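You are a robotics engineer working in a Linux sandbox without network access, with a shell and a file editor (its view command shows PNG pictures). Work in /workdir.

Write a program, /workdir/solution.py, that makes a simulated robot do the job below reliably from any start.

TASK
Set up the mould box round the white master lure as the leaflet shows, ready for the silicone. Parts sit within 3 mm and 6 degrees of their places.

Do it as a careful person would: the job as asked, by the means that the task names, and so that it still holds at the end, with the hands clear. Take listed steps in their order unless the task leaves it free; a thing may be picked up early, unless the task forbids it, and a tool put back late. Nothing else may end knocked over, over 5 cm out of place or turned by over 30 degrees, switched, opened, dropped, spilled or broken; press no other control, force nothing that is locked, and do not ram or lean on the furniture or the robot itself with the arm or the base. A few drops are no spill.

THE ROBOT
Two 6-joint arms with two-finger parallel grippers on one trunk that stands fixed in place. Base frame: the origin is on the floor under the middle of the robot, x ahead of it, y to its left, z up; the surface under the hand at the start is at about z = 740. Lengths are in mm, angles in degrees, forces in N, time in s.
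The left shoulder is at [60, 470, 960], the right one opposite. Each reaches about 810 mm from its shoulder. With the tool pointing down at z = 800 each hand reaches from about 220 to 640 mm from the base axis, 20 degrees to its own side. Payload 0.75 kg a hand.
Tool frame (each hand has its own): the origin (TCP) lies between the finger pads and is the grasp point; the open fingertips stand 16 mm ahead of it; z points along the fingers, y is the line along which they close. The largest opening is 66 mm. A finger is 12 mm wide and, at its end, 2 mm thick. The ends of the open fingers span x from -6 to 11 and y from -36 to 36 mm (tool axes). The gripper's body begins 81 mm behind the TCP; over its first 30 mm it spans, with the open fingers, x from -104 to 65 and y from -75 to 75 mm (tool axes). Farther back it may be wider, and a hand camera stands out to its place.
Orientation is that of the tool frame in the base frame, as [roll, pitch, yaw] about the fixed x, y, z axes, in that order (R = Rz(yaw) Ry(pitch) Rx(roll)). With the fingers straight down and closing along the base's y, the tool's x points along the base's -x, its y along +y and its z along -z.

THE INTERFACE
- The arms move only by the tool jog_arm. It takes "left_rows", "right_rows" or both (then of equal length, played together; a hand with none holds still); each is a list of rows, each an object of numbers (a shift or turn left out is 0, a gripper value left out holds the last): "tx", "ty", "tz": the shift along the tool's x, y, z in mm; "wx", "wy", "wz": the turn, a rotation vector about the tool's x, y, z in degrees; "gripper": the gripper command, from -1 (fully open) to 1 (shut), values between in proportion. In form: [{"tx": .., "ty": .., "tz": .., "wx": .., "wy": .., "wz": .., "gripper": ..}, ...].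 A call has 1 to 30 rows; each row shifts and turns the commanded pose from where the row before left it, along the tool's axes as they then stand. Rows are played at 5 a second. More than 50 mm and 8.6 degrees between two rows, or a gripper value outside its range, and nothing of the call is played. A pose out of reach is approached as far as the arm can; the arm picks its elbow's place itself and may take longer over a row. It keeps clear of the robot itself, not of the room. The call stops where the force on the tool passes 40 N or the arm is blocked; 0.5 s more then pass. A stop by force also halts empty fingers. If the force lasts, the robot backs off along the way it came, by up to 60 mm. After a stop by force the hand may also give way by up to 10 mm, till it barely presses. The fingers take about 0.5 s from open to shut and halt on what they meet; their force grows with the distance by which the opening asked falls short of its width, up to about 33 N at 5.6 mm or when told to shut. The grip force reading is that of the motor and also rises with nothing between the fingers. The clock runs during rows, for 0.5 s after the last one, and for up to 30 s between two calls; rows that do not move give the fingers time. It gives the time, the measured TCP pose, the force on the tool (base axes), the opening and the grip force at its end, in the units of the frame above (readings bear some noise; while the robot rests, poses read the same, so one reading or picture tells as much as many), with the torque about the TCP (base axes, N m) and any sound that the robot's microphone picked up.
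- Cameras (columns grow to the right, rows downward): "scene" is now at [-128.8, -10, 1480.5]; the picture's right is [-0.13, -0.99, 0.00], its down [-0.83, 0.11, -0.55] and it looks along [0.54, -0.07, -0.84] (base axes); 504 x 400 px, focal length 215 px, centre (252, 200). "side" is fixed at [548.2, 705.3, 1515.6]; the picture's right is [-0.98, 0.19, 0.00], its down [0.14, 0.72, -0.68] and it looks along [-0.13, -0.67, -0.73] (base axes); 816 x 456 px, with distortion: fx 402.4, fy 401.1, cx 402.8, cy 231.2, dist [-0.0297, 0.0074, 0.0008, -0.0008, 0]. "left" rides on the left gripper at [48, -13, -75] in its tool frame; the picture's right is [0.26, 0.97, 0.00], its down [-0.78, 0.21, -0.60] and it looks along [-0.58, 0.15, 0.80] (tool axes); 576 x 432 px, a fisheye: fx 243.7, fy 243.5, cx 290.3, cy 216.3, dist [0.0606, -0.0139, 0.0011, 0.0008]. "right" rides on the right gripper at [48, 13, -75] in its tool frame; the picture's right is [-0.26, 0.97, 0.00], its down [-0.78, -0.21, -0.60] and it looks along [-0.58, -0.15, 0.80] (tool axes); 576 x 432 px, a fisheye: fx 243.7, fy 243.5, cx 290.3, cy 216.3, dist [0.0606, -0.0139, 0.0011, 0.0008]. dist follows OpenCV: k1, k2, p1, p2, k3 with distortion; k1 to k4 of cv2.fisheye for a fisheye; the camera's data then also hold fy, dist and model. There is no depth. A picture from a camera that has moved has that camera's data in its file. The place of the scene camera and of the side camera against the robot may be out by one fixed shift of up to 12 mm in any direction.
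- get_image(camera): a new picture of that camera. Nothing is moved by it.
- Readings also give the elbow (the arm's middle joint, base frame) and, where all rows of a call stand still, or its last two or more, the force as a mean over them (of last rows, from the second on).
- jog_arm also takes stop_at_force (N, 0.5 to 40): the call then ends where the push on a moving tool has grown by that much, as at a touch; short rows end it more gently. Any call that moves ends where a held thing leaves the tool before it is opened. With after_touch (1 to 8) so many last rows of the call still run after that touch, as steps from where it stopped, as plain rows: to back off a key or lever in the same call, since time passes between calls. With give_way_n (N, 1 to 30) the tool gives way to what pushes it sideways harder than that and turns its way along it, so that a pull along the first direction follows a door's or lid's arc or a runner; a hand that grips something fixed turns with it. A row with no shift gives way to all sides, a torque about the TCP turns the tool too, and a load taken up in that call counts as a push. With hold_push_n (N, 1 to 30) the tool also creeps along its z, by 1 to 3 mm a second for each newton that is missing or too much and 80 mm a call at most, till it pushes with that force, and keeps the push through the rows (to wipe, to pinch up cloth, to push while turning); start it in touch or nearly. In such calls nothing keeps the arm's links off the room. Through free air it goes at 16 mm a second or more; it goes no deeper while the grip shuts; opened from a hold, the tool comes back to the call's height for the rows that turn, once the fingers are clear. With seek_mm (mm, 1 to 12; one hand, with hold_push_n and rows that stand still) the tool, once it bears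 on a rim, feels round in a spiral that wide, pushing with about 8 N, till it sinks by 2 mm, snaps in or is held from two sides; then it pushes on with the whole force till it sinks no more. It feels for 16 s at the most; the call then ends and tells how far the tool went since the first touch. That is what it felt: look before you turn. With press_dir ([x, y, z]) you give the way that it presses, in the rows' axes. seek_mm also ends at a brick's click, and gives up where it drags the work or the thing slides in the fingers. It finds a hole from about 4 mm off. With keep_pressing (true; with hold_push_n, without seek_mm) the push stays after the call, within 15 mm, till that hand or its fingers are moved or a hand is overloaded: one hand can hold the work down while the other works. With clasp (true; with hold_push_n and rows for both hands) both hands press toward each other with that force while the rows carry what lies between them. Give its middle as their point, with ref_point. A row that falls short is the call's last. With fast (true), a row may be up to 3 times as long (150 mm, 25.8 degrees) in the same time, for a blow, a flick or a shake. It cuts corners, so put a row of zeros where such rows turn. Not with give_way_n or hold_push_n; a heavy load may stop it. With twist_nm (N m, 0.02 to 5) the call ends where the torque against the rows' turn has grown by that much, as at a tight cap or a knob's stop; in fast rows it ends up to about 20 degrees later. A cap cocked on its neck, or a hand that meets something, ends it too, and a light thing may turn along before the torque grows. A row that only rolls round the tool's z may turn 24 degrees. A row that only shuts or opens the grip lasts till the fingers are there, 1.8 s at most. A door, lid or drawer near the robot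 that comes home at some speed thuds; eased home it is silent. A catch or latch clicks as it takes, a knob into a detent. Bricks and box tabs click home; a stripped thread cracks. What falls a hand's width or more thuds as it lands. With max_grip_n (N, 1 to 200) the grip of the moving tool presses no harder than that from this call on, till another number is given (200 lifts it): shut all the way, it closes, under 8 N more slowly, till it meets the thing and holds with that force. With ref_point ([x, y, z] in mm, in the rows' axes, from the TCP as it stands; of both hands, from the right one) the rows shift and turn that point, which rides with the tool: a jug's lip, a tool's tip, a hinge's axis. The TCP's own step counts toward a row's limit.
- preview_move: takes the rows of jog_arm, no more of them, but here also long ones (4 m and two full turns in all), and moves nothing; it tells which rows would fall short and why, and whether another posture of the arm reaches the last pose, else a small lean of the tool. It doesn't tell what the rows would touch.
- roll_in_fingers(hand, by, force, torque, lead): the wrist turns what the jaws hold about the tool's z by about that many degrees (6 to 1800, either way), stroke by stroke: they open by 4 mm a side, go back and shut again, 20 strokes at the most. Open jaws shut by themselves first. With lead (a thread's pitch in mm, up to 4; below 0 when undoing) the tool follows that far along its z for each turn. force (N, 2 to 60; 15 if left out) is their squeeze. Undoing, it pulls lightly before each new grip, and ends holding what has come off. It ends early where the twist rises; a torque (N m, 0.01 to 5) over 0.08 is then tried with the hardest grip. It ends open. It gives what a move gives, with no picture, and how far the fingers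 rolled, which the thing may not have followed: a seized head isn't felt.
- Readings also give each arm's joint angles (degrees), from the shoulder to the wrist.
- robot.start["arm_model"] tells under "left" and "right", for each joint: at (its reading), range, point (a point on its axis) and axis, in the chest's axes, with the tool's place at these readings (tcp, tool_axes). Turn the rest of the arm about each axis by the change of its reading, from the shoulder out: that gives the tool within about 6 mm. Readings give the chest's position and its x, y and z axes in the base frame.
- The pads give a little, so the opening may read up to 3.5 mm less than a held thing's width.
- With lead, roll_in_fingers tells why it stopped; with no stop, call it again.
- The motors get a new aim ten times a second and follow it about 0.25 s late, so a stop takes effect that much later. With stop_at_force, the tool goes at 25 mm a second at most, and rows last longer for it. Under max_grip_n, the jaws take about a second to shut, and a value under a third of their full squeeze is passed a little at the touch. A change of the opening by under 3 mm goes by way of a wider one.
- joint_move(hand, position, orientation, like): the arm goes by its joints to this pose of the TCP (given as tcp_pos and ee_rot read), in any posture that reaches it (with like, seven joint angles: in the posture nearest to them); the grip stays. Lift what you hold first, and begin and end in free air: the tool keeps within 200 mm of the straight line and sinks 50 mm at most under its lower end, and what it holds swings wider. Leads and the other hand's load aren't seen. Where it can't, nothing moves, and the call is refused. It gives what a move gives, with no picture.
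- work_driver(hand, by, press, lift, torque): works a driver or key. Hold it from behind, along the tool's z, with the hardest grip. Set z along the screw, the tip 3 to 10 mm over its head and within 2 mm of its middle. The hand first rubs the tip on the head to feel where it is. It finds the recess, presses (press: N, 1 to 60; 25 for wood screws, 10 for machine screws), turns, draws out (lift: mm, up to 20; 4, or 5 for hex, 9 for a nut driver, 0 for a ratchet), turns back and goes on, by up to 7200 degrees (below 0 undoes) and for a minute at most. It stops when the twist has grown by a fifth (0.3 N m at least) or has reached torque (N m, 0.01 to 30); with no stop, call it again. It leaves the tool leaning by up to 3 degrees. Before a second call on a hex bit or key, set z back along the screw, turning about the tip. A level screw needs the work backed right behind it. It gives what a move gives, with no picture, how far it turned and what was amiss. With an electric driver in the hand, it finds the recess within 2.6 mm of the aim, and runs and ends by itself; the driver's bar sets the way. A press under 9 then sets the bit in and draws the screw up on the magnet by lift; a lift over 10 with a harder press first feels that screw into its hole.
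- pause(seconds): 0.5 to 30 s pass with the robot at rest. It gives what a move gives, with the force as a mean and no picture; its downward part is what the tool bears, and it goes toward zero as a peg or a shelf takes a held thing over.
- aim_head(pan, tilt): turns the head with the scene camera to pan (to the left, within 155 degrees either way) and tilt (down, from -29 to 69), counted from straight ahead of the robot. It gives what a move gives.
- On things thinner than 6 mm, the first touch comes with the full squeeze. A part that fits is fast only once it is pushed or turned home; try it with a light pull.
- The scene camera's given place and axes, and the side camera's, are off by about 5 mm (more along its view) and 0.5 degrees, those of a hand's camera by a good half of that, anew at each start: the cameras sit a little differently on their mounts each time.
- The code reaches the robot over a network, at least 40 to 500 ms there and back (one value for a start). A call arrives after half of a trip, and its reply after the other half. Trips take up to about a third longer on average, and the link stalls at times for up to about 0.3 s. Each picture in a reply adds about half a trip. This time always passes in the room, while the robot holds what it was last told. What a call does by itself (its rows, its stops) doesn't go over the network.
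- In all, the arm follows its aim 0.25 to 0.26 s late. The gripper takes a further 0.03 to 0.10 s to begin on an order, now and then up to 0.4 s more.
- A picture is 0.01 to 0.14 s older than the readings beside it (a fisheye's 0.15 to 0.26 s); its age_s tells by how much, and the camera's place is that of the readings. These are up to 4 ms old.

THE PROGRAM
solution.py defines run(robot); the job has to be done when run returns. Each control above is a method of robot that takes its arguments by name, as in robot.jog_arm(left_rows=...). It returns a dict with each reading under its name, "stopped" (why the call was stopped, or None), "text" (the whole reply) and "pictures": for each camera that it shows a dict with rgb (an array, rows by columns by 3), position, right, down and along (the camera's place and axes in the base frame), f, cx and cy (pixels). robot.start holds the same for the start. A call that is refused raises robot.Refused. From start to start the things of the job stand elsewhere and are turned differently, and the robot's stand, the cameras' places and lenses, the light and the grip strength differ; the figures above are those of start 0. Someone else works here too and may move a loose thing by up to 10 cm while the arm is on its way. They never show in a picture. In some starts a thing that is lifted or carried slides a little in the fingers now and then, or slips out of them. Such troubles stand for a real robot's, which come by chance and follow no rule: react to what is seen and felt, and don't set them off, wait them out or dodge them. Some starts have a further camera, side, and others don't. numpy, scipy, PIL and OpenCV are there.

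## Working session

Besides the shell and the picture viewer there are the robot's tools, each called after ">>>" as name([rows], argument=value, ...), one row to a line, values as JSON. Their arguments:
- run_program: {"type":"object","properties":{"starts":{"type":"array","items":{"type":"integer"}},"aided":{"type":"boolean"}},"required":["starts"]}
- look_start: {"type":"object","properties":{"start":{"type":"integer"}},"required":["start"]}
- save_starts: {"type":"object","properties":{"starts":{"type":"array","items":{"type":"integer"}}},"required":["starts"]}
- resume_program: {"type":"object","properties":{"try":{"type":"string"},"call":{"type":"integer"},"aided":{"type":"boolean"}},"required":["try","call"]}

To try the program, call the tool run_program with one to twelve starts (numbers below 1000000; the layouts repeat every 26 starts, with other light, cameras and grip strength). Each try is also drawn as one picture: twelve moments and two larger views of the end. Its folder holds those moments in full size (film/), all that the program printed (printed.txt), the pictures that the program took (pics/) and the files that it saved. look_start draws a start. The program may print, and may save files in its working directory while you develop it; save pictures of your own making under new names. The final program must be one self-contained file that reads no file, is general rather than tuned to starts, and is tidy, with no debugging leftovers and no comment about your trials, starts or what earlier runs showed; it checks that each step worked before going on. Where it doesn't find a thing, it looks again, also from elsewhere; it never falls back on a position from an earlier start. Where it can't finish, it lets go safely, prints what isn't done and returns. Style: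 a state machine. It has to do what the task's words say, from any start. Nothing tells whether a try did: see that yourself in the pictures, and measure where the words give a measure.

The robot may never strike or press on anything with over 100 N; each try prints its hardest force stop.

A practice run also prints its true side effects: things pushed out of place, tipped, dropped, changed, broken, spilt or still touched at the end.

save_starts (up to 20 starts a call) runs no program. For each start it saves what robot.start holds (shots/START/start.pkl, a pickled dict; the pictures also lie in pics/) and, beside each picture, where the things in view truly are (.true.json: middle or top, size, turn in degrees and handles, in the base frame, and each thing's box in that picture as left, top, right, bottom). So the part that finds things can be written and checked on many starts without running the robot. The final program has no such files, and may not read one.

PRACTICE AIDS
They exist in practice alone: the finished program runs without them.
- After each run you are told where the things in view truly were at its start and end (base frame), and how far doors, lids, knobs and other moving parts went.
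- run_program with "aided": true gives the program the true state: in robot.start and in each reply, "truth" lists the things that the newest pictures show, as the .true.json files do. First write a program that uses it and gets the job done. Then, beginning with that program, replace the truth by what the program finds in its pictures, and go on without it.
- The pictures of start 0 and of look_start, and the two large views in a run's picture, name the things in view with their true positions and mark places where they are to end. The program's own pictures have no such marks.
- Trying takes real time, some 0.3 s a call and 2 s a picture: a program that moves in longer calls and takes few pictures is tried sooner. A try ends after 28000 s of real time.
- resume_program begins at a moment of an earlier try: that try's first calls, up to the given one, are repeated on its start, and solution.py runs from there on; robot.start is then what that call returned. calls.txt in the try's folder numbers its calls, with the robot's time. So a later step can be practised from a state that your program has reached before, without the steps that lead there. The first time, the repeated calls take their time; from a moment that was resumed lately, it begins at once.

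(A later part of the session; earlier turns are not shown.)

```bash
cd /workdir && cat parts/50_arm.py parts/55_calibration.py
```

```text
# ---------------------------------------------------------------- one arm

ROW_KEYS = ('tx', 'ty', 'tz', 'wx', 'wy', 'wz')
SAG, SAG_PER_LOAD = np.array([0, .1, .27, 0, 0, 0]), np.array([0, .18, 0, 0, 0, 0])
FRICTION, FRICTION_PER_LOAD = np.array([.17, .3, .33, .18, .14, .15]), np.array([0, .13, 0, 0, 0, 0])
BACK_OFF = np.array([.25, .45, .5, .4, .4, .4])
FULLY_OPEN, FULL_FORCE = 66., 200
CAMERA_AT = np.array([48.2, 12.8, -74.5])


class Setback(Exception):
    """A step did not go as it should."""


def grip_command(opening):
    return float(np.clip(1 - 2 * opening / FULLY_OPEN, -1, 1))


def tool_jacobian(hand, q, point):
    """How a point riding on the tool (mm) and the tool's turn (degrees) follow the joints."""
    _, axes, points = links(hand, q)
    return np.vstack([np.radians(np.cross(axes, point - points)).T, axes.T])


class Arm:
    """An arm with its calibration, its hand camera and the allowance for its joints' friction."""

    def __init__(self, robot, hand):
        self.robot, self.hand = robot, hand
        self.errors = np.zeros(15)
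        self.read(robot.start)
        self.aim, self.sag, self.sense = self.joints.copy(), np.zeros(6), np.zeros(6)
        self.lens = View(robot.start['pictures'][hand])
        tool = forward(hand, self.joints)
        self.told_mount = pose(tool[:3, :3].T @ self.lens.pose[:3, :3], CAMERA_AT * (1, HANDS[hand], 1))
        self.told_shift = self.lens.eye - (tool @ self.told_mount)[:3, 3]
        self.home = inverse(hand, pose(ry(5) @ DOWN, (300, -470 * HANDS[hand], 960)))
        self.mount, self.tint = self.told_mount.copy(), np.zeros(3)
        self.part, self.hold = None, None

    def read(self, reply):
        """Joint angles that agree best with both the joint and the pose readings."""
        hand = self.hand
        q = np.delete(np.array(reply[hand + '_joint angles'], float), 2)
        T, told = forward(hand, q), Rotation.from_euler('xyz', reply[hand + '_ee_rot'], degrees=True).as_matrix()
        miss = np.r_[reply[hand + '_tcp_pos'] - T[:3, 3], rotvec(told @ T[:3, :3].T)]
        J = tool_jacobian(hand, q, T[:3, 3])
        self.joints = q + np.linalg.solve(J.T @ J + np.eye(6), J.T @ miss)
        self.opening, self.reply = reply[hand + '_opening'], reply

    def ends(self, errors):
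        """The errors of the shoulder's place and of the tool's, as poses before and after the joints."""
        base = shift(shoulder(self.hand))
        return base @ step(errors[6:12]) @ inv(base), shift(errors[12:])

    def tool_at(self, q, errors=None):
        errors = self.errors if errors is None else errors
        before, after = self.ends(errors)
        return before @ forward(self.hand, q + errors[:6]) @ after

    def joints_for(self, T):
        before, after = self.ends(self.errors)
        return inverse(self.hand, inv(before) @ T @ inv(after)) - self.errors[:6]

    @property
    def tool(self):
        return self.tool_at(self.joints)

    def look(self):
        view = View(self.robot.get_image(camera=self.hand)['pictures'][self.hand])
        q = inverse(self.hand, shift(-self.told_shift) @ view.pose @ inv(self.told_mount))
        self.joints = self.joints if np.abs(q - self.joints).max() > 3 else q
        view.arm, view.joints, view.opening = self, self.joints, self.opening
        return self.place_view(view)

    def place_view(self, view):
        view.mount, view.pose = self.mount, self.tool_at(view.joints) @ self.mount
        return view

    def imagine(self, tool):
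        """A view that tells what the camera would take in with the open hand at that pose."""
        view = copy.copy(self.lens)
        view.arm, view.opening, view.mount, view.pose = self, FULLY_OPEN, self.mount, tool @ self.mount
        return view

    def play(self, aims, opening=None, **options):
        """Leads the joints' aims through the list; returns False if the robot broke the move off."""
        rows, q = [], self.aim
        for goal in aims:
            for count in itertools.count(1):
                tools = [forward(self.hand, q + (goal - q) * i / count) for i in range(count + 1)]
                steps = np.array([gap(a, b) for a, b in zip(tools, tools[1:])])
                if max(norm(steps[:, :3], axis=1).max() / 40, norm(steps[:, 3:], axis=1).max() / 8,
                       np.abs(goal - q).max() / count / 9) < 1:
                    break
            rows += [dict(zip(ROW_KEYS, s.round(6).tolist())) for s in steps]
            q = goal
        if opening is not None:
            rows[0]['gripper'] = grip_command(opening)
        for first in range(0, len(rows), 30):
            reply = self.robot.jog_arm(**{self.hand + '_rows': rows[first:first + 30]}, **options)
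            self.read(reply)
            if reply['stopped'] or 'short by' in reply['text']:
                self.aim, self.sense = self.joints.copy(), np.zeros(6)
                return False
        self.aim = q
        return True

    def lag(self, q, sense):
        """How far the joints come to rest from their aims after moving in the given senses."""
        load = gravity_load(self.hand, q)[1]
        return self.sag + SAG + SAG_PER_LOAD * load - sense * (FRICTION + FRICTION_PER_LOAD * load)

    def follow(self, waypoints, rest=1, free=True, **options):
        """Takes the joints themselves through the waypoints, aiming past each by its friction."""
        q, sense, aims = self.joints, self.sense, []
        moving = np.abs(np.array(waypoints) - q).max(0) > .07
        for goal in waypoints:
            turned = np.where(np.abs(goal - q) > .02, np.sign(goal - q), sense) * moving
            if np.abs(self.lag(q, turned) - self.lag(q, sense)).max() > .5:
                aims.append(q - self.lag(q, turned * .85))
            aims.append(goal - self.lag(goal, turned))
            q, sense = goal, turned
        done = self.play(aims + aims[-1:] * rest, **options)
        if done:
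            self.sense, miss = sense, np.clip(self.joints - q, -.8, .8)
            self.sag = self.sag + (free and sense[1] > 0) * moving * miss * (.25 + .6 * miss ** 2 / (miss ** 2 + .12))
        return done

    def poise(self, tool, **options):
        """Comes to rest at a pose with each joint last turning as it will on the way down from there."""
        goal = self.joints_for(tool)
        back = goal - np.where(self.joints_for(shift(0, 0, -5) @ tool) - goal < -.02, -1, 1) * BACK_OFF
        return self.follow([back, back, goal], **options)

    def slide(self, tool, **options):
        """Takes the tool straight to a pose."""
        start = self.tool
        way = gap(start, tool)
        count = 1 + int(max(norm(way[:3]) / 12, norm(way[3:]) / 6))
        return self.follow([self.joints_for(start @ step(way * (i + 1) / count)) for i in range(count)], **options)

    def grip(self, opening):
        if abs(opening - self.opening) > 1.5:
            self.play([self.aim] * 3, opening, max_grip_n=FULL_FORCE)

    def loosen(self, force):
        self.play([self.aim] * 3, max_grip_n=force)

    def settle(self, q):
        """Goes by the joints to a posture, after which the aim is known again."""
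        T = forward(self.hand, q)
        self.read(self.robot.joint_move(hand=self.hand, position=T[:3, 3].tolist(), like=np.insert(q, 2, 0).tolist(),
                                        orientation=Rotation.from_matrix(T[:3, :3]).as_euler('xyz', degrees=True).tolist()))
        self.aim, self.sense = q.copy(), np.zeros(6)


# ---------------------------------------------------------------- calibration

def calibrate_mount(arm, views):
    """Finds where the camera sits on the hand from the open fingers that it sees."""
    fixed = [copy.copy(view) for view in views]
    for view in fixed:
        view.arm, view.pose = None, arm.told_mount
    spread = spread_about(np.eye(4), arm.told_mount, (2.5, 2.5, 2.5, .15, .15, .2))
    match = locate(finger_outline(views[0].opening), np.eye(4), fixed, spread, tries=3)
    if match.score > .6:
        arm.mount = inv(match.pose) @ arm.told_mount


class Calibration:
    """Adjusts the arms' errors and the places of flat landmarks together, to fit all sightings of them."""

    ARM_PRIOR = np.repeat([3, 3, 1.5, .3, .5], 3)
    LANDMARK_PRIOR = np.array([25, 25, 8.])
    NOISE = np.diag([.4, .4, .4, .1, .1, .1]) ** 2

    def __init__(self, arms, landmarks):
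        self.arms, self.landmarks, self.sightings = list(arms), dict(landmarks), []
        self.prior = np.r_[np.tile(self.ARM_PRIOR, 2), np.tile(self.LANDMARK_PRIOR, len(landmarks))]
        self.values, self.covariance = np.zeros(len(self.prior)), np.diag(self.prior ** 2)

    def columns(self, name):
        first = 30 + 3 * list(self.landmarks).index(name)
        return slice(first, first + 3)

    def pose_of(self, name):
        x, y, yaw = self.values[self.columns(name)]
        return nudge(self.landmarks[name], np.array([x, y, 0, 0, 0, yaw]))

    def slopes(self, arm, joints, name):
        """How the landmark seems to step aside, in its own axes, with each of the unknowns."""
        T, J, first = self.pose_of(name), np.zeros((6, len(self.values))), 15 * self.arms.index(arm)
        J[:, first:first + 6] = tool_jacobian(arm.hand, joints + arm.errors[:6], T[:3, 3])
        J[:, first + 6:first + 12] = np.eye(6)
        J[:3, first + 9:first + 12] = np.radians(np.cross(np.eye(3), T[:3, 3] - shoulder(arm.hand))).T
        J[:3, first + 12:first + 15] = arm.tool_at(joints)[:3, :3]
        J[:, self.columns(name)] = -np.eye(6)[:, [0, 1, 5]]
        return np.kron(np.eye(2), T[:3, :3].T) @ J

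    def spread(self, view, name):
        J = self.slopes(view.arm, view.joints, name)
        return np.linalg.cholesky(J @ self.covariance @ J.T + 4 * self.NOISE)

    def add(self, view, name, match):
        doubt = 2 * np.linalg.inv(match.information + 1e-4 * np.eye(6)) + self.NOISE
        self.sightings.append((view.arm, view.joints, name, inv(view.tool) @ match.pose, np.linalg.inv(doubt)))
        for _ in range(3):
            self.adjust()

    def adjust(self):
        H, slope = np.diag(self.prior ** -2), self.values / self.prior ** 2
        for arm, joints, name, seen, weight in self.sightings:
            miss, J = gap(self.pose_of(name), arm.tool_at(joints) @ seen), self.slopes(arm, joints, name)
            weight = weight / np.sqrt(1 + miss @ weight @ miss / 12)
            H, slope = H + J.T @ weight @ J, slope + J.T @ weight @ miss
        self.covariance = np.linalg.inv(H)
        self.values = self.values - self.covariance @ slope
        for i, arm in enumerate(self.arms):
            arm.errors = self.values[15 * i:15 * i + 15]

    def sight(self, view, name, shape, blockers=()):
        """Looks for a landmark in a view and learns from it if it is plainly there."""
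        match = locate(shape, self.pose_of(name), [view.arm.place_view(view)], self.spread(view, name), blockers, tries=2)
        plain = match.count > 80 and match.score > .55
        if plain:
            self.add(view, name, match)
        return plain
```

```bash
cd /workdir && cat parts/57_finder.py
```

```text
# ---------------------------------------------------------------- finding things

def ramp(x, low, high):
    return np.clip((x - low) / (high - low), 0, 1)


def table_tint(views):
    """The colour that a camera gives to the grey table."""
    points = np.array(list(itertools.product(range(300, 700, 12), range(-600, 460, 12), [TABLE])))
    tints = []
    for view in views:
        seen = view.colours(view.project(points[view.sees(points, grow=4)])[None])[0]
        seen = seen[seen[:, 2] > np.percentile(seen[:, 2], 90) - .35]
        tints.append(np.median(seen[seen[:, 1] < np.percentile(seen[:, 1], 30) + .06], 0))
    return np.median(tints, 0)


def blurred(image, millimetres):
    return cv2.GaussianBlur(image, (0, 0), millimetres / Overhead.PITCH)


def paleness(red, yellow, light):
    around = cv2.morphologyEx(blurred(light, 2), cv2.MORPH_OPEN, np.ones((35, 35), np.uint8))
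    return ramp(light - around, .06, .25) * ramp(-yellow, -.16, -.08)


def glint(red, yellow, light):
    detail = np.abs(light - blurred(light, 3))
    return ramp(blurred(detail * ramp(-yellow, -.3, -.15), 3), .01, .09)


STAINS = {
    'plate': lambda red, yellow, light: ramp(-red - yellow, .02, .14) * ramp(-light, 0, .3) * ramp(red - yellow, -.2, -.1),
    'wood': lambda red, yellow, light: ramp(yellow, .08, .17) * ramp(red, .04, .1),
    'bed': lambda red, yellow, light: ramp(yellow - red, .22, .36) * ramp(-red, .1, .2),
    'wedge': lambda red, yellow, light: ramp(red - .8 * yellow, .28, .5),
    'peg': lambda red, yellow, light: ramp(yellow - 1.5 * red, .1, .28) * ramp(yellow, .3, .55) * ramp(red, -.05, .05),
    'wall': lambda red, yellow, light: ramp(red, .3, .42) * ramp(yellow - .6 * red, -.05, .08) * ramp(red - .55 * yellow, 0, .1),
    'print': lambda red, yellow, light: ramp(np.abs(light - blurred(light, 18)), .04, .16),
    'lure': paleness, 'post': glint}


class Overhead:
    """Views laid flat on a level plane, leaving out where they show the given things."""

    PITCH = 1.5

    def __init__(self, views, low, high, z, things=()):
        xs, ys = (np.arange(a, b, self.PITCH) for a, b in zip(low, high))
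        self.points = np.stack(np.meshgrid(xs, ys, [z], indexing='ij'), -1)[:, :, 0]
        self.layers, coarse = [], self.points[1::3, 1::3]
        for view in views:
            sight = coarse - view.eye
            ground = view.eye + sight * (view.eye[2] - TABLE - 1) / (view.eye[2] - z)
            seen = view.sees(ground.reshape(-1, 3), things, 3).reshape(coarse.shape[:2])
            weight = seen * (view.eye[2] - z) / norm(sight, axis=-1) ** 3 * 1e5
            if weight.max() > .3:
                pixels = cv2.resize(view.project(coarse), None, fx=3, fy=3)[:len(xs), :len(ys)]
                weight = cv2.resize(weight, None, fx=3, fy=3)[:len(xs), :len(ys)]
                self.layers.append(((view.colours(pixels) - view.arm.tint).astype(np.float32), weight.astype(np.float32) ** 2))
        self.points = self.points[:3 * coarse.shape[0], :3 * coarse.shape[1]]

    def stain(self, name):
        """How much each spot looks like the named stuff, the nearer views counting more."""
        total, weights = np.zeros((2, *self.points.shape[:2]), np.float32)
        for colours, weight in self.layers:
            total += weight * STAINS[name](*np.moveaxis(colours, -1, 0))
            weights += weight
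        return total / (weights + .02)

    def peaks(self, name, outline, yaws, count, least, allowed=1):
        """The places and turns at which an outline best takes in the stain."""
        stain, size = self.stain(name), int(norm(outline, axis=1).max() / self.PITCH) + 10
        merit, best_yaw = np.zeros((2, *stain.shape), np.float32)
        for yaw in yaws:
            inside = np.zeros((2 * size + 1, 2 * size + 1), np.float32)
            cv2.fillPoly(inside, [np.round(outline @ rz(yaw)[1::-1, :2].T / self.PITCH + size).astype(np.int32)], 1)
            around = cv2.dilate(inside, np.ones((15, 15), np.uint8)) - inside
            fit = cv2.filter2D(stain, -1, inside / inside.sum() - .5 * around / around.sum(), borderType=cv2.BORDER_CONSTANT) * allowed
            best_yaw[fit > merit], merit = yaw, np.maximum(fit, merit)
        found = []
        while len(found) < count and merit.max() > least:
            at = np.unravel_index(merit.argmax(), merit.shape)
            found.append(Match(pose(rz(best_yaw[at]), self.points[at]), score=merit[at]))
            near = np.abs(apply(inv(found[-1].pose), self.points)[..., :2]) < 1.3 * np.abs(outline).max(0) + 5
            merit[near.all(-1)] = 0
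        return found


WORKSPACE = np.array([(225., -720), (870, 560)])


def rough_landmarks(views):
    """First guesses at the plate and the two boards."""
    overhead = Overhead(views, (270, -650), (720, 500), BOARD + 5)
    plates = overhead.peaks('plate', rectangle(135, 60), range(0, 180, 5), 1, .05)
    boards = overhead.peaks('wood', rectangle(145, 120), range(-40, 41, 4), 2, .3)
    if len(plates) + len(boards) < 3:
        raise Setback('the plate and the two boards were not all seen')
    walls = overhead.stain('wall')
    boards.sort(key=lambda board: walls[norm(overhead.points - board.pose[:3, 3], axis=-1) < 120].mean())
    return {name: pose(peak.pose[:3, :3], (*peak.pose[:2, 3], z)) for name, peak, z in zip(
        LANDMARKS, plates + boards, (TABLE + PLATE_TOP, BOARD, BOARD))}


def nearest_views(views, point, count, blockers=()):
    seeing = [view for view in views if view.sees((point + np.r_[np.eye(3), -np.eye(3)] * 6), blockers).mean() > .6]
    return sorted(seeing, key=lambda view: norm(view.eye - point))[:count]


def merit(match):
    return match.score * match.count / (match.count + 15)


def best_match(shape, guesses, views, sigmas, blockers=(), finalists=3):
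    """Fits a shape from each guess roughly, and the most promising of them exactly."""
    rough = [search(shape, T, views, upright_spread(T, sigmas), blockers, (1, .4), 400) for T in guesses]
    best = sorted(rough, key=lambda m: -m.score)[:finalists]
    return max((locate(shape, m.pose, views, upright_spread(m.pose, np.array(sigmas) * .5), blockers) for m in best), key=merit)


def find_surroundings(scene, views):
    """Adds the table with the wall at its right end, and the leaflet that stands behind the plate."""
    blockers = scene.things()
    corners = [shift(x, y, TABLE) for x in range(220, 400, 50) for y in range(-770, -580, 50)]
    scene.fixtures['room'] = ROOM, best_match(ROOM, corners, views, (20, 20, 0, 0, 0, .7), blockers).pose
    behind = scene.pose_of('plate')[:2, 3] + np.array([(80, -450), (450, 450)])
    for peak in Overhead(views, *behind, BOARD, blockers).peaks('print', rectangle(50, LEAFLET_HALF), range(-24, 25, 4), 1, .02):
        feet = [shift(0, 0, TABLE - BOARD) @ peak.pose @ shift(x, y, 0) for x in (-90, -70, -50) for y in (-25, 25)]
        facing = sorted(views, key=lambda view: -Edges(view, LEAFLET, feet[2]).count)[:6]
        scene.fixtures['leaflet'] = LEAFLET, best_match(LEAFLET, feet, facing, (10, 20, 0, 0, 0, 4), blockers, 4).pose


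def find_plate(scene, views):
    """Looks for the plate all over the table."""
    for peak in Overhead(views, *WORKSPACE, BOARD + 10).peaks('plate', rectangle(135, 60), range(0, 180, 5), 1, .03):
        guesses = [pose(peak.pose[:3, :3] @ R, (*peak.pose[:2, 3], TABLE + PLATE_TOP)) for R in turns(2)]
        T = min(guesses, key=lambda T: angle(T[:3, 0], scene.pose_of('plate')[:3, 0]))
        scene.move('plate', best_match(PLATE, [T] * 4, views, (8, 8, 0, 0, 0, 3)).pose)


def follow_board(scene, name, view):
    """Brings a board and the parts on it up to date from a view; tells whether it was plainly seen."""
    shape, T = scene.fixtures[name]
    match = locate(shape, T, [view], upright_spread(T, (4, 4, .5, .2, .2, 1.5)), scene.things([name]), 3)
    plain = match.score > .5 and match.count > 60
    if plain:
        scene.move(name, T @ step(gap(T, match.pose) * FLAT))
    return plain


Look = collections.namedtuple('Look', 'stain height outline yaws attitudes')
HALF_TURN = range(0, 180, 6)
LOOKS = {'bed': [Look('bed', 18, rectangle(100, 29), HALF_TURN, turns(2))],
         'lure': [Look('lure', 12, circle(1) * (72, 17), HALF_TURN, turns(2))],
         'wedge': [Look('wedge', 12, circle(11), [0], turns(12) + [R @ rx(s * 100) for R in turns(8) for s in (1, -1)])],
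         'peg': [Look('peg', 13, circle(5), [0], turns(1) + [R @ ry(90) for R in turns(10)])],
         'post': [Look('post', 58, circle(12), [0], turns(16)[:4]), Look('post', 17, rectangle(31, 11), HALF_TURN, [ry(90)])],
         'long wall': [Look('wall', 40, rectangle(97, 8), HALF_TURN, turns(1)), Look('wall', 8, rectangle(97, 25), HALF_TURN, [rx(90)])],
         'short wall': [Look('wall', 40, rectangle(26, 8), HALF_TURN, turns(1)), Look('wall', 8, rectangle(26, 25), HALF_TURN, [rx(90)])]}
LABEL = Shape([block((-141, -112), (-46, 46), (-9, 1))])


def rest_on(ground, kind, T):
    """The pose let down onto the ground, and whether the ground is level under it."""
    points = apply(T, kind.cloud)
    floors = np.maximum(ground.floor(points), TABLE)
    return shift(0, 0, floors.mean() - points[:, 2].min()) @ T, np.ptp(floors) < 1


def fit_resting(scene, kind, guesses, views, doubt, but=()):
    """The best fit of a part that rests near one of the guessed poses."""
    blockers = scene.things(but)
    ground = Obstacles(blockers)
    rested = [rest_on(ground, kind, T) for T in guesses]
    views = nearest_views(views, rested[0][0][:3, 3] + 3 * Z, 4, blockers)
    if not views:
        return Match(guesses[0])
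    turn = min(12, 80 * doubt / kind.shape.radius)
    lean = 0 if all(level for _, level in rested) else 4
    match = best_match(kind.shape, [T for T, _ in rested], views, (doubt, doubt, .5 + lean, .5 + lean, .5 + lean, turn), blockers)
    T, level = rest_on(ground, kind, match.pose)
    if level:
        upright = max(np.r_[np.eye(3), -np.eye(3)] @ T[:3, :3].T, key=lambda axis: axis[2])
        T = rest_on(ground, kind, pose(turn_onto(upright, Z) @ T[:3, :3], T[:3, 3]))[0]
    lean = (2 if kind.name == 'lure' else .3) if level else 5
    return locate(kind.shape, T if level else match.pose, views, upright_spread(T, (2, 2, .6 if level else 2, lean, lean, 3)), blockers)


def refit(scene, part, views, doubt):
    """A closer fit of a part that is already known; a lying peg is tried both ways round."""
    kind, blockers = part.kind, scene.things([part])
    lean = 2 if kind.name == 'lure' else .5
    sigmas = (doubt, doubt, .8, lean, lean, min(8, 60 * doubt / kind.shape.radius))
    yaws = (0, 180) if kind.name == 'peg' and abs(part.pose[2, 2]) < .5 else (0,)
    near = max((locate(kind.shape, T, views, upright_spread(T, sigmas), blockers, 3)
                for T in (nudge(part.pose, np.r_[0, 0, 0, 0, 0, yaw]) for yaw in yaws)), key=merit)
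    around = [shift(x, y, 0) @ near.pose for radius in (1.5, 3) for x, y in circle(radius * doubt, count=int(4 * radius))]
    far = best_match(kind.shape, around, views, sigmas, blockers, 4)
    return far if merit(far) > merit(near) + .05 else near


def candidates(scene, kind, look, views, count, on_plate):
    """Where the pictures have a part's colour and outline, on the table or else on the plate."""
    if on_plate:
        corners = apply(scene.pose_of('plate'), PLATE.corners)[:, :2]
        known = [(part.kind.shape, part.pose) for part in scene.parts if LOOKS[part.kind.name][0].stain == look.stain]
        overhead = Overhead(views, corners.min(0) - 60, corners.max(0) + 60, TABLE + 2 * PLATE_TOP + 6 + look.height, known)
        return overhead.peaks(look.stain, look.outline, look.yaws, count, .08)
    known = scene.things(['room', *LANDMARKS] + [part for part in scene.parts if 'wall' in part.kind.name != look.stain == 'post'])
    if look.stain in ('lure', 'post'):
        known += [scene.fixtures['plate']] + [(LABEL, scene.pose_of(name)) for name in ('parts board', 'walls board')]
    overhead = Overhead(views, *WORKSPACE, TABLE + look.height, known)
    floors = Obstacles([scene.fixtures['room']]).floor(overhead.points.reshape(-1, 3))
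    on_table = (floors.round() == TABLE).reshape(overhead.points.shape[:2]).astype(np.uint8)
    return overhead.peaks(look.stain, look.outline, look.yaws, count, .08, cv2.erode(on_table, np.ones((9, 9), np.uint8)))


def find_parts(scene, kind, views, count, on_plate=(False,)):
    """Matches for up to so many parts of a kind that the scene does not hold yet, the best first."""
    matches = []
    for look, where in itertools.product(LOOKS[kind.name], on_plate):
        for peak in candidates(scene, kind, look, views, count + 2, where):
            matches.append(fit_resting(scene, kind, [peak.pose @ pose(R) for R in look.attitudes], views, 4))
            matches[-1].score *= min(1, .5 + 1.5 * peak.score)
    found, known = [], [(kind.shape, part.pose) for part in scene.parts if part.kind is kind]
    for match in sorted(matches, key=lambda m: -m.score):
        taken = known + [(kind.shape, other.pose) for other in found]
        if match.score > .42 and not (taken and Obstacles(taken).distance(apply(match.pose, kind.cloud * .6)).min() < 0):
            found.append(match)
    return found[:count]
```

```bash
cd /workdir && cat parts/60_planner.py
```

```text
# ---------------------------------------------------------------- planning

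CRUISE = 835.
EXTRA_LEG = 5.
TAKING, LEAVING = (16, 10, 6), (10, 7, 4.5)


class Stop(collections.namedtuple('Stop', 'arm pose grip askew width opening')):
    """A part's pose with the grip on it and the step by which the open fingers are askew to that."""

    @property
    def tool(self):
        return self.pose @ self.grip @ at_tip(self.askew)


def posture_costs(arm, tools, widths, floor, rise):
    """What speaks against each tool pose, apart from the things round it."""
    low = np.array([(x, s * y, z, r) for s in (1, -1) for x, y, z, r in (
        (-1.2, 2, 16, 0), (9, 2, 16, 0), (17.5, 30, -51, 10), (-27, 9, -57, 0))] + [(50, 0, -88, 18), (-88, 0, -108, 18)])
    above = (tools[..., 2, :3] @ low[:, :3].T + tools[..., 2, 3:] - low[:, 3]).min(-1) - np.abs(tools[..., 2, 1]) * widths / 2 - floor
    lean = np.degrees(np.arccos(np.clip(-tools[..., 2, 2], -1, 1)))
    awkward = np.maximum(strain(arm.joints_for(tools)), strain(arm.joints_for(shift(0, 0, rise) @ tools), 5))
    return np.where(above > -.6, awkward + (lean / 40) ** 2, np.inf)


def elbow_room(obstacles, arm, tool, width, margins):
    """The best opening with which to come down to, or go up from, a grip, and the cost of its tightness."""
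    way = [shift(0, 0, z) @ tool for z in (0, 6, 14, 28, RISE)]
    body = obstacles.from_body(arm.hand, way[::2])
    if body < 3:
        return width, np.inf
    closed, options = obstacles.from_fingers(way[:1], width), []
    for margin in margins:
        opening = min(FULLY_OPEN, width + margin)
        room = min(closed, obstacles.from_fingers(way, opening))
        options.append(((max(4 - room, 0) / 2.2) ** 2 + (margins[0] - margin) / 8 if room > -.7 else np.inf, opening))
        if room >= min(4, closed):
            break
    cost, opening = min(options)
    return opening, cost + (max(14 - body, 0) / 7) ** 2


class Station:
    """Poses at which a part may be taken or left, with the cost of each arm, symmetry and grip there."""

    def __init__(self, kind, poses, arms, obstacles, margins, held=None, skews=None):
        self.kind, self.poses, self.arms, self.obstacles, self.margins = kind, np.array(poses), arms, obstacles, margins
        self.lift = shift(0, 0, kind.drop * (margins is LEAVING))
        self.grips, self.widths = (kind.grips, kind.widths) if held is None else (held[0][None], np.array([held[1]]))
        self.skews = np.zeros((len(poses), 3)) if skews is None else np.array(skews)
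        holds = kind.symmetries[:, None] @ self.grips @ shift(TIP)
        self.costs = np.zeros((len(arms), len(poses), *holds.shape[:2]), np.float32)
        for some in (slice(first, first + 40) for first in range(0, len(poses), 40)):
            floors = (self.poses[some, 2, :3] @ kind.cloud.T + self.poses[some, 2, 3:]).min(1)[:, None, None]
            tips = self.lift @ self.poses[some, None, None] @ holds
            tips[..., :3, :3] = np.array([rot(w) for w in self.skews[some]])[:, None, None] @ tips[..., :3, :3]
            for a, arm in enumerate(arms):
                self.costs[a, some] = posture_costs(arm, tips @ shift(-TIP), self.widths, floors, kind.rise)
        self.costs += (norm(self.skews, axis=1) / 7 + 3 * self.skews.any(1))[:, None, None]
        self.best, self.stops = self.costs.min(2), {}

    def stop(self, a, k, g):
        """The stop for these choices; None if it had yet to be checked for room, which may have changed its cost."""
        s = self.costs[a, k, :, g].argmin()
        if (a, k, s, g) in self.stops:
            return self.stops[a, k, s, g]
        T, skew = self.poses[k] @ self.kind.symmetries[s], np.radians(norm(self.skews[k]))
        width = self.widths[g] / np.cos(skew) + 10 * np.tan(skew)
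        stop = Stop(self.arms[a], T, self.grips[g], np.r_[0, 0, 0, self.skews[k] @ (T @ self.grips[g])[:3, :3]], self.widths[g], None)
        opening, cost = elbow_room(self.obstacles, stop.arm, self.lift @ stop.tool, width, self.margins)
        self.stops[a, k, s, g] = stop._replace(opening=opening)
        self.costs[a, k, s, g] += cost if opening > width + 3 else np.inf
        self.best[a, k, g] = self.costs[a, k, :, g].min()
        return None

    def cheapest(self):
        while self.best.size and np.isfinite(self.best.min()):
            found = self.stop(*np.unravel_index(self.best.argmin(), self.best.shape))
            if found:
                return found
        return None


def taking_station(scene, arms, part, but=()):
    kind, lying = part.kind, abs(part.pose[2, 2]) < .5
    skews = [Z * skew for skew in kind.skews if lying or kind.name != 'post' or abs(skew) < 20]
    skews += [part.pose[:3, 0] * roll for roll in kind.rolls[1:]]
    return Station(kind, [part.pose] * len(skews), arms, Obstacles(scene.things([part, *but])), TAKING, skews=skews)


def free_spots(scene, part, count=1200):
    """Poses on bare, level ground in which the part stands upright, or lies as it does now."""
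    kind, ground, found = part.kind, Obstacles(scene.things([part])), []
    for R in [np.eye(3)] + [part.pose[:3, :3]] * int(abs(part.pose[2, 2]) < .5):
        cloud = kind.cloud @ R.T
        foot = np.vstack([cloud[:, :2] + 14 * unit(cloud[:, :2]), cloud[::3, :2], cloud[::3, :2] / 2, (0, 0)])
        xy = np.r_[RNG.uniform((260, -200), (600, 200), (3 * count, 2)), RNG.uniform((260, -520), (660, 460), (2 * count, 2))]
        spots = np.array([pose(rz(RNG.uniform(0, 360)), (x, y, 0)) for x, y in RNG.permutation(xy)])
        points = (foot @ spots[:, :2, :2].transpose(0, 2, 1) + spots[:, None, :2, 3]).reshape(-1, 2)
        floors = ground.floor(points).reshape(len(spots), -1)
        level = (np.ptp(floors, axis=1) < .5) & np.isin(floors[:, 0].round(), (TABLE, BOARD))
        for other in (other for other in scene.parts if other is not part):
            at = np.einsum('nij,ni->nj', spots[:, :2, :2], other.pose[:2, 3] - spots[:, :2, 3])
            level &= (np.abs(at) > np.abs(cloud[:, :2]).max(0) + 24).any(1)
        spots[:, 2, 3] = floors[:, 0] - cloud[:, 2].min()
        found += list(spots[level][:max(150, 2 * count * 105 // (len(kind.symmetries) * len(kind.grips)))] @ pose(R))
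    return found


def cheapest_chain(start, seat, spots=None):
    """The cost and the stops of the best way to the seat, by up to two spots where the part is set down between."""
    grip_costs = start.kind.grip_costs
    while True:
        held, rested = [start.best.min(1) + grip_costs], []
        for _ in range(2 if spots and len(spots.poses) else 0):
            rested.append((held[-1][:, None] + spots.best).min((0, 2)) + EXTRA_LEG)
            held.append((rested[-1][:, None] + spots.best).min(1) + grip_costs)
        totals = np.array(held) + seat.best.min(1)
        if not np.isfinite(totals.min()):
            return np.inf, []
        legs, a, g = np.unravel_index(totals.argmin(), totals.shape)
        chain = [(seat, a, seat.best[a, :, g].argmin(), g)]
        for leg in reversed(range(legs)):
            k = (rested[leg] + spots.best[a, :, g]).argmin()
            chain.append((spots, a, k, g))
            a, g = np.unravel_index((held[leg] + spots.best[:, k]).argmin(), held[leg].shape)
            chain.append((spots, a, k, g))
        chain.append((start, a, start.best[a, :, g].argmin(), g))
        stops = [station.stop(a, k, g) for station, a, k, g in reversed(chain)]
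        if all(stops):
            return totals.min(), stops


def plan(scene, arms, parts, places):
    """Shares out the parts among the places; gives part, place and stops for the one to do first."""
    starts = [taking_station(scene, arms, part) for part in parts]
    around = Obstacles(scene.things(parts if len(parts) == 1 else ()))
    seats = [Station(place.kind, scene.seats(place), arms, around, LEAVING) for place in places]
    chains = [[cheapest_chain(start, seat) for seat in seats] for start in starts]
    costs = np.array([[min(cost, 2 * EXTRA_LEG + 4) for cost, _ in row] for row in chains])
    for i, j in sorted(zip(*linear_sum_assignment(costs)), key=lambda pair: -costs[pair]):
        cost, stops = chains[i][j]
        if cost > EXTRA_LEG + 1:
            spots = Station(parts[i].kind, free_spots(scene, parts[i]), arms, starts[i].obstacles, TAKING[:2])
            cost, stops = cheapest_chain(starts[i], seats[j], spots)
        if stops:
            return parts[i], places[j], stops
    return None


def plan_clearing(scene, arms, part):
    """A loose neighbour that keeps the hands from a part, with the stops that take it well out of the way."""
    loose = sorted((other for other in scene.parts if not other.place), key=lambda other: norm(other.pose[:3, 3] - part.pose[:3, 3]))
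    for other in loose[1:4] * (not taking_station(scene, arms, part).cheapest()):
        if taking_station(scene, arms, part, [other]).cheapest():
            busy = np.array([thing.pose[:3, 3] for thing in scene.parts])
            spots = sorted(free_spots(scene, other), key=lambda T: -norm(busy - T[:3, 3], axis=1).min())
            start = taking_station(scene, arms, other)
            stops = cheapest_chain(start, Station(other.kind, spots[:len(spots) // 3], arms, start.obstacles, TAKING[:2]))[1]
            if stops:
                return other, None, stops
    return None


def carried_points(arm):
    tips = [TIP + (x, y, 0) for x in (-5, 5) for y in (-35, 35)]
    return np.vstack([tips, apply(arm.hold, arm.part.kind.cloud)]) if arm.part else np.array(tips)


def raised(arm, q, height):
    """The posture straight above q in which all that the hand carries is at least so high."""
    T = arm.tool_at(q)
    lift = height - apply(T, carried_points(arm))[:, 2].min()
    if lift < 3:
        return q
    q = arm.joints_for(shift(0, 0, lift) @ T)
    stretch = max(24 - q[2], 0)
    return np.clip(q + stretch * np.array([0, -.5, 1, 0, -.5, 0]), (-170, -90, 0, -170, 14, -172), (170, 90, 160, 170, 112, 172))


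def way_room(obstacles, arm, postures):
    """The least distance from anything that the hand keeps on its way through the postures."""
    tools = [arm.tool_at(a + (b - a) * share) for a, b in zip(postures, postures[1:])
             for share in np.linspace(0, 1, 2 + int(np.abs(b - a).max() / 2.5))]
    carried = obstacles.distance(np.vstack([apply(T, carried_points(arm)) for T in tools])).min()
    return min(carried, obstacles.from_fingers(tools, arm.opening), obstacles.from_body(arm.hand, tools))


def route(scene, arm, goal):
    """Joint waypoints that lead over everything to the goal."""
    obstacles, ways = Obstacles(scene.things([arm.part])), []
    ends = min(way_room(obstacles, arm, [q, q]) for q in (arm.joints, goal))
    far = norm(arm.tool_at(goal)[:3, 3] - arm.tool[:3, 3]) > 40 or np.abs(goal - arm.joints).max() > 12
    for detour, height in itertools.product((0, .5, 1), (0, CRUISE, CRUISE + 40, CRUISE + 90)[int(far):]):
        first, last = raised(arm, arm.joints, height), raised(arm, goal, height)
        middle = raised(arm, (first + last) / 2 * (1 - detour) + detour * np.r_[(first + last)[0] / 2, arm.home[1:3], (first + last)[3:] / 2], height)
        way = [first, *[middle] * (detour > 0), last, last, goal]
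        room = way_room(obstacles, arm, [arm.joints] + way)
        crossing = way_room(obstacles, arm, way[:-1])
        if room > min(8, ends - 1.5) and crossing > (18 if far else min(8, ends - 1.5)):
            return way
        ways.append((min(room + 8, crossing), way))
    room, way = max(ways, key=lambda option: option[0])
    if room < 4:
        raise Setback('there is no clear way for the arm')
    return way


def viewpoint(scene, arms, points, distances, but=()):
    """The arm and posture that show the most of the points, from the nearest."""
    options = []
    for arm in arms:
        leans = RNG.normal(size=(500, 2)) * 20
        R = Rotation.from_rotvec(np.c_[leans, np.zeros(500)], degrees=True) * Rotation.from_rotvec(RNG.uniform(-180, 180, (500, 1)) * Z, degrees=True)
        tools = np.tile(np.eye(4), (500, 1, 1))
        tools[:, :3, :3] = R.as_matrix() @ DOWN
        ahead = np.c_[np.full(500, 30), np.zeros(500), RNG.uniform(*distances, 500) - 75]
        tools[:, :3, 3] = RNG.choice(points, 500) - np.einsum('nij,nj->ni', tools[:, :3, :3], ahead)
        costs = strain(arm.joints_for(tools))
        options += [(arm, tools[i], costs[i]) for i in np.flatnonzero(costs < 2)[:120]]

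    def gain(option, blockers=()):
        arm, tool, cost = option
        view = arm.imagine(tool)
        near = np.minimum(1.2 * distances[0] / norm(points - view.eye, axis=1), 1) ** 2
        return (view.sees(points, blockers, 2) * near).sum() / (1 + .15 * cost)

    obstacles = Obstacles(scene.things())
    clear = (o for o in sorted(options, key=gain, reverse=True)
             if min(obstacles.from_fingers([o[1]], FULLY_OPEN), obstacles.from_body(o[0].hand, [o[1]])) > 20)
    best = max(itertools.islice(clear, 12), key=lambda o: gain(o, scene.things(but)), default=None)
    return best and best[:2]
```

```bash
cd /workdir && sed -n 1,240p parts/70_job.py
```

```text
# ---------------------------------------------------------------- the job

State = enum.Enum('State', 'SURVEY CHOOSE SEARCH APPROACH GRASP CARRY SEAT SET_DOWN CHECK INSPECT RECOVER FINISH DONE')
FIRST_LOOKS = ((300, 470, 960, 0, -5), (500, 460, 940, 0, 5), (540, 300, 950, 0, 15), (470, 150, 940, 10, 10),
               (330, 170, 950, 10, -5), (390, 320, 940, 0, -5))
COUNTS = collections.Counter(place.kind for places in places_in_order() for place in places)
MOST_CHOICES, MOST_SETBACKS, MOST_TAPS = 120, 24, 14
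# The bed's way into its recess: x, y and z of its leading corner from the seat, then its roll and pitch.
TUCK = ((-3.5, -3.5, 5, 4, 2), (-3.5, -3.5, -3, 4, 2), (3.5, -3.5, -5, 4, 1), (3.5, 3, -5, 3, 0), (3, 3, -5, 0, 0))
LOOSE_GRIP = 2


def misfit(kind, T, seat):
    """The shift, and the turn about its middle, that bring a part to the nearest form of its seat."""
    if kind.name == 'peg':
        return np.r_[seat[:3, 3] - T[:3, 3], rotvec(turn_onto(T[:3, 2], seat[:3, 2]))]
    turn = min((rotvec((seat @ S)[:3, :3] @ T[:3, :3].T) for S in kind.symmetries), key=norm)
    return np.r_[seat[:3, 3] - T[:3, 3], turn]


def foot_moves(kind, T, off):
    """How far a step moves the underside of a part sideways, and how far down, at the most."""
    foot = kind.cloud @ T[:3, :3].T
    moves = off[:3] + np.cross(np.radians(off[3:]), foot[foot[:, 2] < foot[:, 2].min() + 5])
    return norm(moves[:, :2], axis=1).max(), -moves[:, 2].min()


def coverage(scene, views, points, but=()):
    """How well each point has been seen: 1 for each clear view from near by."""
    things = scene.things(but)
    return sum((view.sees(points, things) * np.minimum(300 / norm(points - view.eye, axis=1), 1) ** 4 for view in views), np.zeros(len(points)))


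class Job:
    def __init__(self, robot):
        self.robot, self.scene = robot, Scene()
        self.arms = [Arm(robot, hand) for hand in HANDS]
        self.arm, self.part, self.place, self.seat_pose, self.stops = self.arms[0], None, None, None, []
        self.calibration, self.drift = None, np.eye(4)
        self.choices, self.setbacks, self.unsure = 0, 0, False
        self.wanted, self.sought, self.lost = None, set(), {}

    def run(self):
        state = State.SURVEY
        while state is not State.DONE:
            try:
                state = getattr(self, state.name.lower())()
            except (Setback, self.robot.Refused) as trouble:
                print(f'{state.name}: {trouble}')
                self.setbacks, self.unsure = self.setbacks + 1, True
                state = State.RECOVER if self.setbacks < MOST_SETBACKS + 4 else State.FINISH

    # ---- moving and looking

    def travel(self, arm, tool):
        for other in self.arms:
            if other is not arm:
                self.park(other)
        self.arm = arm
        if not arm.follow(route(self.scene, arm, arm.joints_for(tool))):
            raise Setback('the arm was stopped on its way')

    def park(self, arm):
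        if np.abs(arm.joints - arm.home).max() > 5:
            self.arm = arm
            if not arm.follow(route(self.scene, arm, arm.home), rest=0):
                raise Setback('the arm was stopped on its way home')

    def slide(self, tool, **options):
        if not self.arm.slide(tool, **options):
            raise Setback('the hand was stopped')

    def look_at(self, points, distances, arms=None, but=()):
        found = viewpoint(self.scene, arms or self.arms, points, distances, but)
        if not found:
            raise Setback('there is no place to look from')
        self.travel(*found)
        self.arm.grip(FULLY_OPEN)
        return self.arm.look()

    def look_over(self, points, views, count, distances=(200, 280), but=()):
        """Adds views of those points that have been seen least."""
        for _ in range(count):
            seen = coverage(self.scene, views, points, but)
            views.append(self.look_at(points[seen <= max(.5, np.percentile(seen, 25))], distances, but=but))

    def table_points(self):
        """Points a little above whatever is on the table."""
        points = apply(self.scene.pose_of('room'), list(itertools.product(range(15, 500, 35), range(80, 1170, 35), [22])))
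        points[:, 2] += (Obstacles([self.scene.fixtures['plate']]).floor(points) > 0) * 32
        return points[Obstacles(self.scene.things()).distance(points) > 8]

    def sight_all(self, views):
        def share(pair):
            view, name = pair
            T = self.calibration.pose_of(name)
            seen = Edges(view.arm.place_view(view), LANDMARKS[name], T, most=2000).count / len(LANDMARKS[name].creases)
            return seen / norm(view.eye - T[:3, 3]) * (2 if name == 'plate' else 1) * (seen > .2)

        pairs = sorted(filter(share, itertools.product(views, LANDMARKS)), key=share, reverse=True)
        for _ in range(2):
            walls = [(KINDS[kind].shape, self.calibration.pose_of('walls board') @ T) for kind, T in RACK]
            pairs = [(view, name) for view, name in pairs if not self.calibration.sight(view, name, LANDMARKS[name], walls)]
        self.scene.fixtures.update({name: (shape, self.calibration.pose_of(name)) for name, shape in LANDMARKS.items()})
        self.scene.parts = [Part(kind, self.scene.pose_of('walls board') @ T, 'walls board') for kind, T in RACK]

    def around(self, but):
        """The things near the plate, where the working arm sees them."""
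        return [(shape, self.drift @ T) for shape, T in self.scene.things(['room', 'robot', *but])]

    def anchor(self, view):
        """Finds the plate in a view; the drift then leads from the scene to where this arm sees it."""
        plate, arm = self.scene.pose_of('plate'), view.arm
        blockers = self.around(['plate', arm.part]) + ([(arm.part.kind.shape, view.tool @ arm.hold)] if arm.part else [])
        for scale, tries in ((1, 1), (3, 3)):
            T = self.drift @ plate
            match = locate(PLATE, T, [view], upright_spread(T, scale * np.array([2.5, 2.5, 1.5, .5, .5, .7])), blockers, tries)
            if match.score > .55 and match.count > 50:
                moved = gap(plate, match.pose) * FLAT
                if norm(moved * (1, 1, 0, 0, 0, 2)) > (6 if arm.part else 2.5):
                    self.scene.move('plate', plate @ step(moved))
                self.drift = match.pose @ inv(self.scene.pose_of('plate'))
                return True
        return False

    def on_plate(self, view):
        """The view, placed by where it shows the plate."""
        self.anchor(view)
        view = copy.copy(view)
        view.pose = inv(self.drift) @ view.pose
        return view

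    def holding(self):
        return self.arm.part and self.arm.opening > max(self.stops[0].width - 8, 1.5)

    def fit_hold(self, view, hold, sigmas, tries=2):
        T, part = view.tool @ hold, self.arm.part
        return locate(part.kind.shape, T, [view], spread_about(T, view.tool @ shift(TIP), sigmas), self.around([part]), tries)

    def check_hold(self, view):
        """Measures how the part lies in the fingers; it counts as having slid only where the picture plainly says so."""
        if not self.holding():
            raise Setback('the part is no longer in the fingers')
        firm = self.fit_hold(view, self.arm.hold, (.4, .3, .4, .4, .5, .6))
        slid = self.fit_hold(view, self.arm.hold, (4, .5, 5, 2, 10, 4), 4)
        match = slid if slid.score > 1.3 * firm.score + 4 / (firm.count + 1) else firm
        if match.score > .3:
            self.arm.hold = inv(view.tool) @ match.pose

    def forget(self, part):
        self.lost[part.kind] = part.pose[:3, 3]
        self.sought.discard(part.kind)
        self.scene.parts.remove(part)

    def judge(self, part, views):
        """The match for a part that should be in its place, and whether it is there."""
        spread = upright_spread(part.pose, (1.5, 1.5, 1, 1.5, 1.5, 1.5))
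        match = locate(part.kind.shape, part.pose, views, spread, self.scene.things([part]), tries=2)
        off = misfit(part.kind, match.pose, part.pose)
        aside, raised_by = foot_moves(part.kind, part.pose, off)
        sunk = part.kind.name != 'bed' or (aside < 2 and raised_by < 1.4)
        return match, match.score > .35 and norm(off[:3]) < 3 and norm(off[3:]) < 6 and sunk

    def take_back(self, part, match):
        """Counts a part as loose again."""
        if part.place:
            part.place.part, part.place = None, None
        part.on = None
        if match.score > .5:
            part.pose = match.pose
        else:
            self.forget(part)

    # ---- seating

    def observe_seat(self):
        view = self.arm.look()
        self.check_hold(view)
        self.anchor(view)
        return self.drift @ self.scene.base_of(self.place) @ self.seat_pose

    def offset(self, T):
        """The step that would bring the held part to the pose."""
        return misfit(self.part.kind, self.arm.tool @ self.arm.hold, T)

    def tool_for(self, T, height):
        """The tool pose that holds the part so high over the pose."""
        return nudge(self.arm.tool @ self.arm.hold, self.offset(shift(0, 0, height) @ T)) @ inv(self.arm.hold)

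    def hover(self, T, height):
        for _ in range(3):
            if not self.arm.poise(self.tool_for(T, height)):
                raise Setback('the hand was stopped')
            off = self.offset(shift(0, 0, height) @ T)
            if foot_moves(self.part.kind, T, off)[0] < .9 and abs(off[2]) < 2:
                break

    def sink(self, T, start):
        """Lowers the part lightly toward the pose, rim by rim; returns the height at which it is held up."""
        kind = self.part.kind
        levels = sorted([rim - 4 for rim in kind.rims] + [36, 18] * ('wall' in kind.name) + [-2], reverse=True)
        for level in (level for level in levels if level < start):
            clear = self.place.outward(self.scene.pose_of('plate')) * 1.2 * ('wall' in kind.name and 0 < level < 20)
            self.slide(self.tool_for(shift(clear) @ T, level), free=False)
            height = -self.offset(T)[2]
            if height > level + 2.3 or level < -1:
                break
        return height

    def tap_in(self, seat):
        """Lowers the part until it enters, taking new aim each time that it meets a rim."""
        kind = self.part.kind
        height = kind.rims[0]
        for tap in range(MOST_TAPS):
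            target = shift(rz(137 * tap) @ X * .12 * tap * (tap > 2)) @ seat
            self.hover(target, height + 3)
            height = self.sink(target, height)
            if height < kind.rims[-1] / 2 + kind.drop:
                return
            seat = self.observe_seat()
            height = kind.rims[0] if tap % 4 == 3 else min([rim for rim in kind.rims if rim > height - 3] or kind.rims[:1])
        raise Setback(f'the {kind.name} would not go into its place')

    def tuck_in(self, seat):
        """Leads the bed in by its far corner, loosely held: along to the end of the recess, over to its side, and flat."""
        along, across, _ = -np.sign(apply(inv(seat), shoulder(self.arm.hand)))
        corner = shift(100 * along, 29 * across, -BED_TOP)
        for count, (x, y, z, roll, pitch) in enumerate(TUCK):
            T = seat @ corner @ pose(rx(-roll * across) @ ry(pitch * along), (x * along, y * across, z)) @ inv(corner)
            self.slide(T @ inv(self.arm.hold), free=z > 0)
            if count == 1:
                self.arm.loosen(LOOSE_GRIP)

    def let_go(self):
        arm = self.arm
        arm.grip(self.stops[1].opening)
        arm.part = None
        self.slide(shift(0, 0, RISE) @ arm.tool)

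    # ---- the states
```

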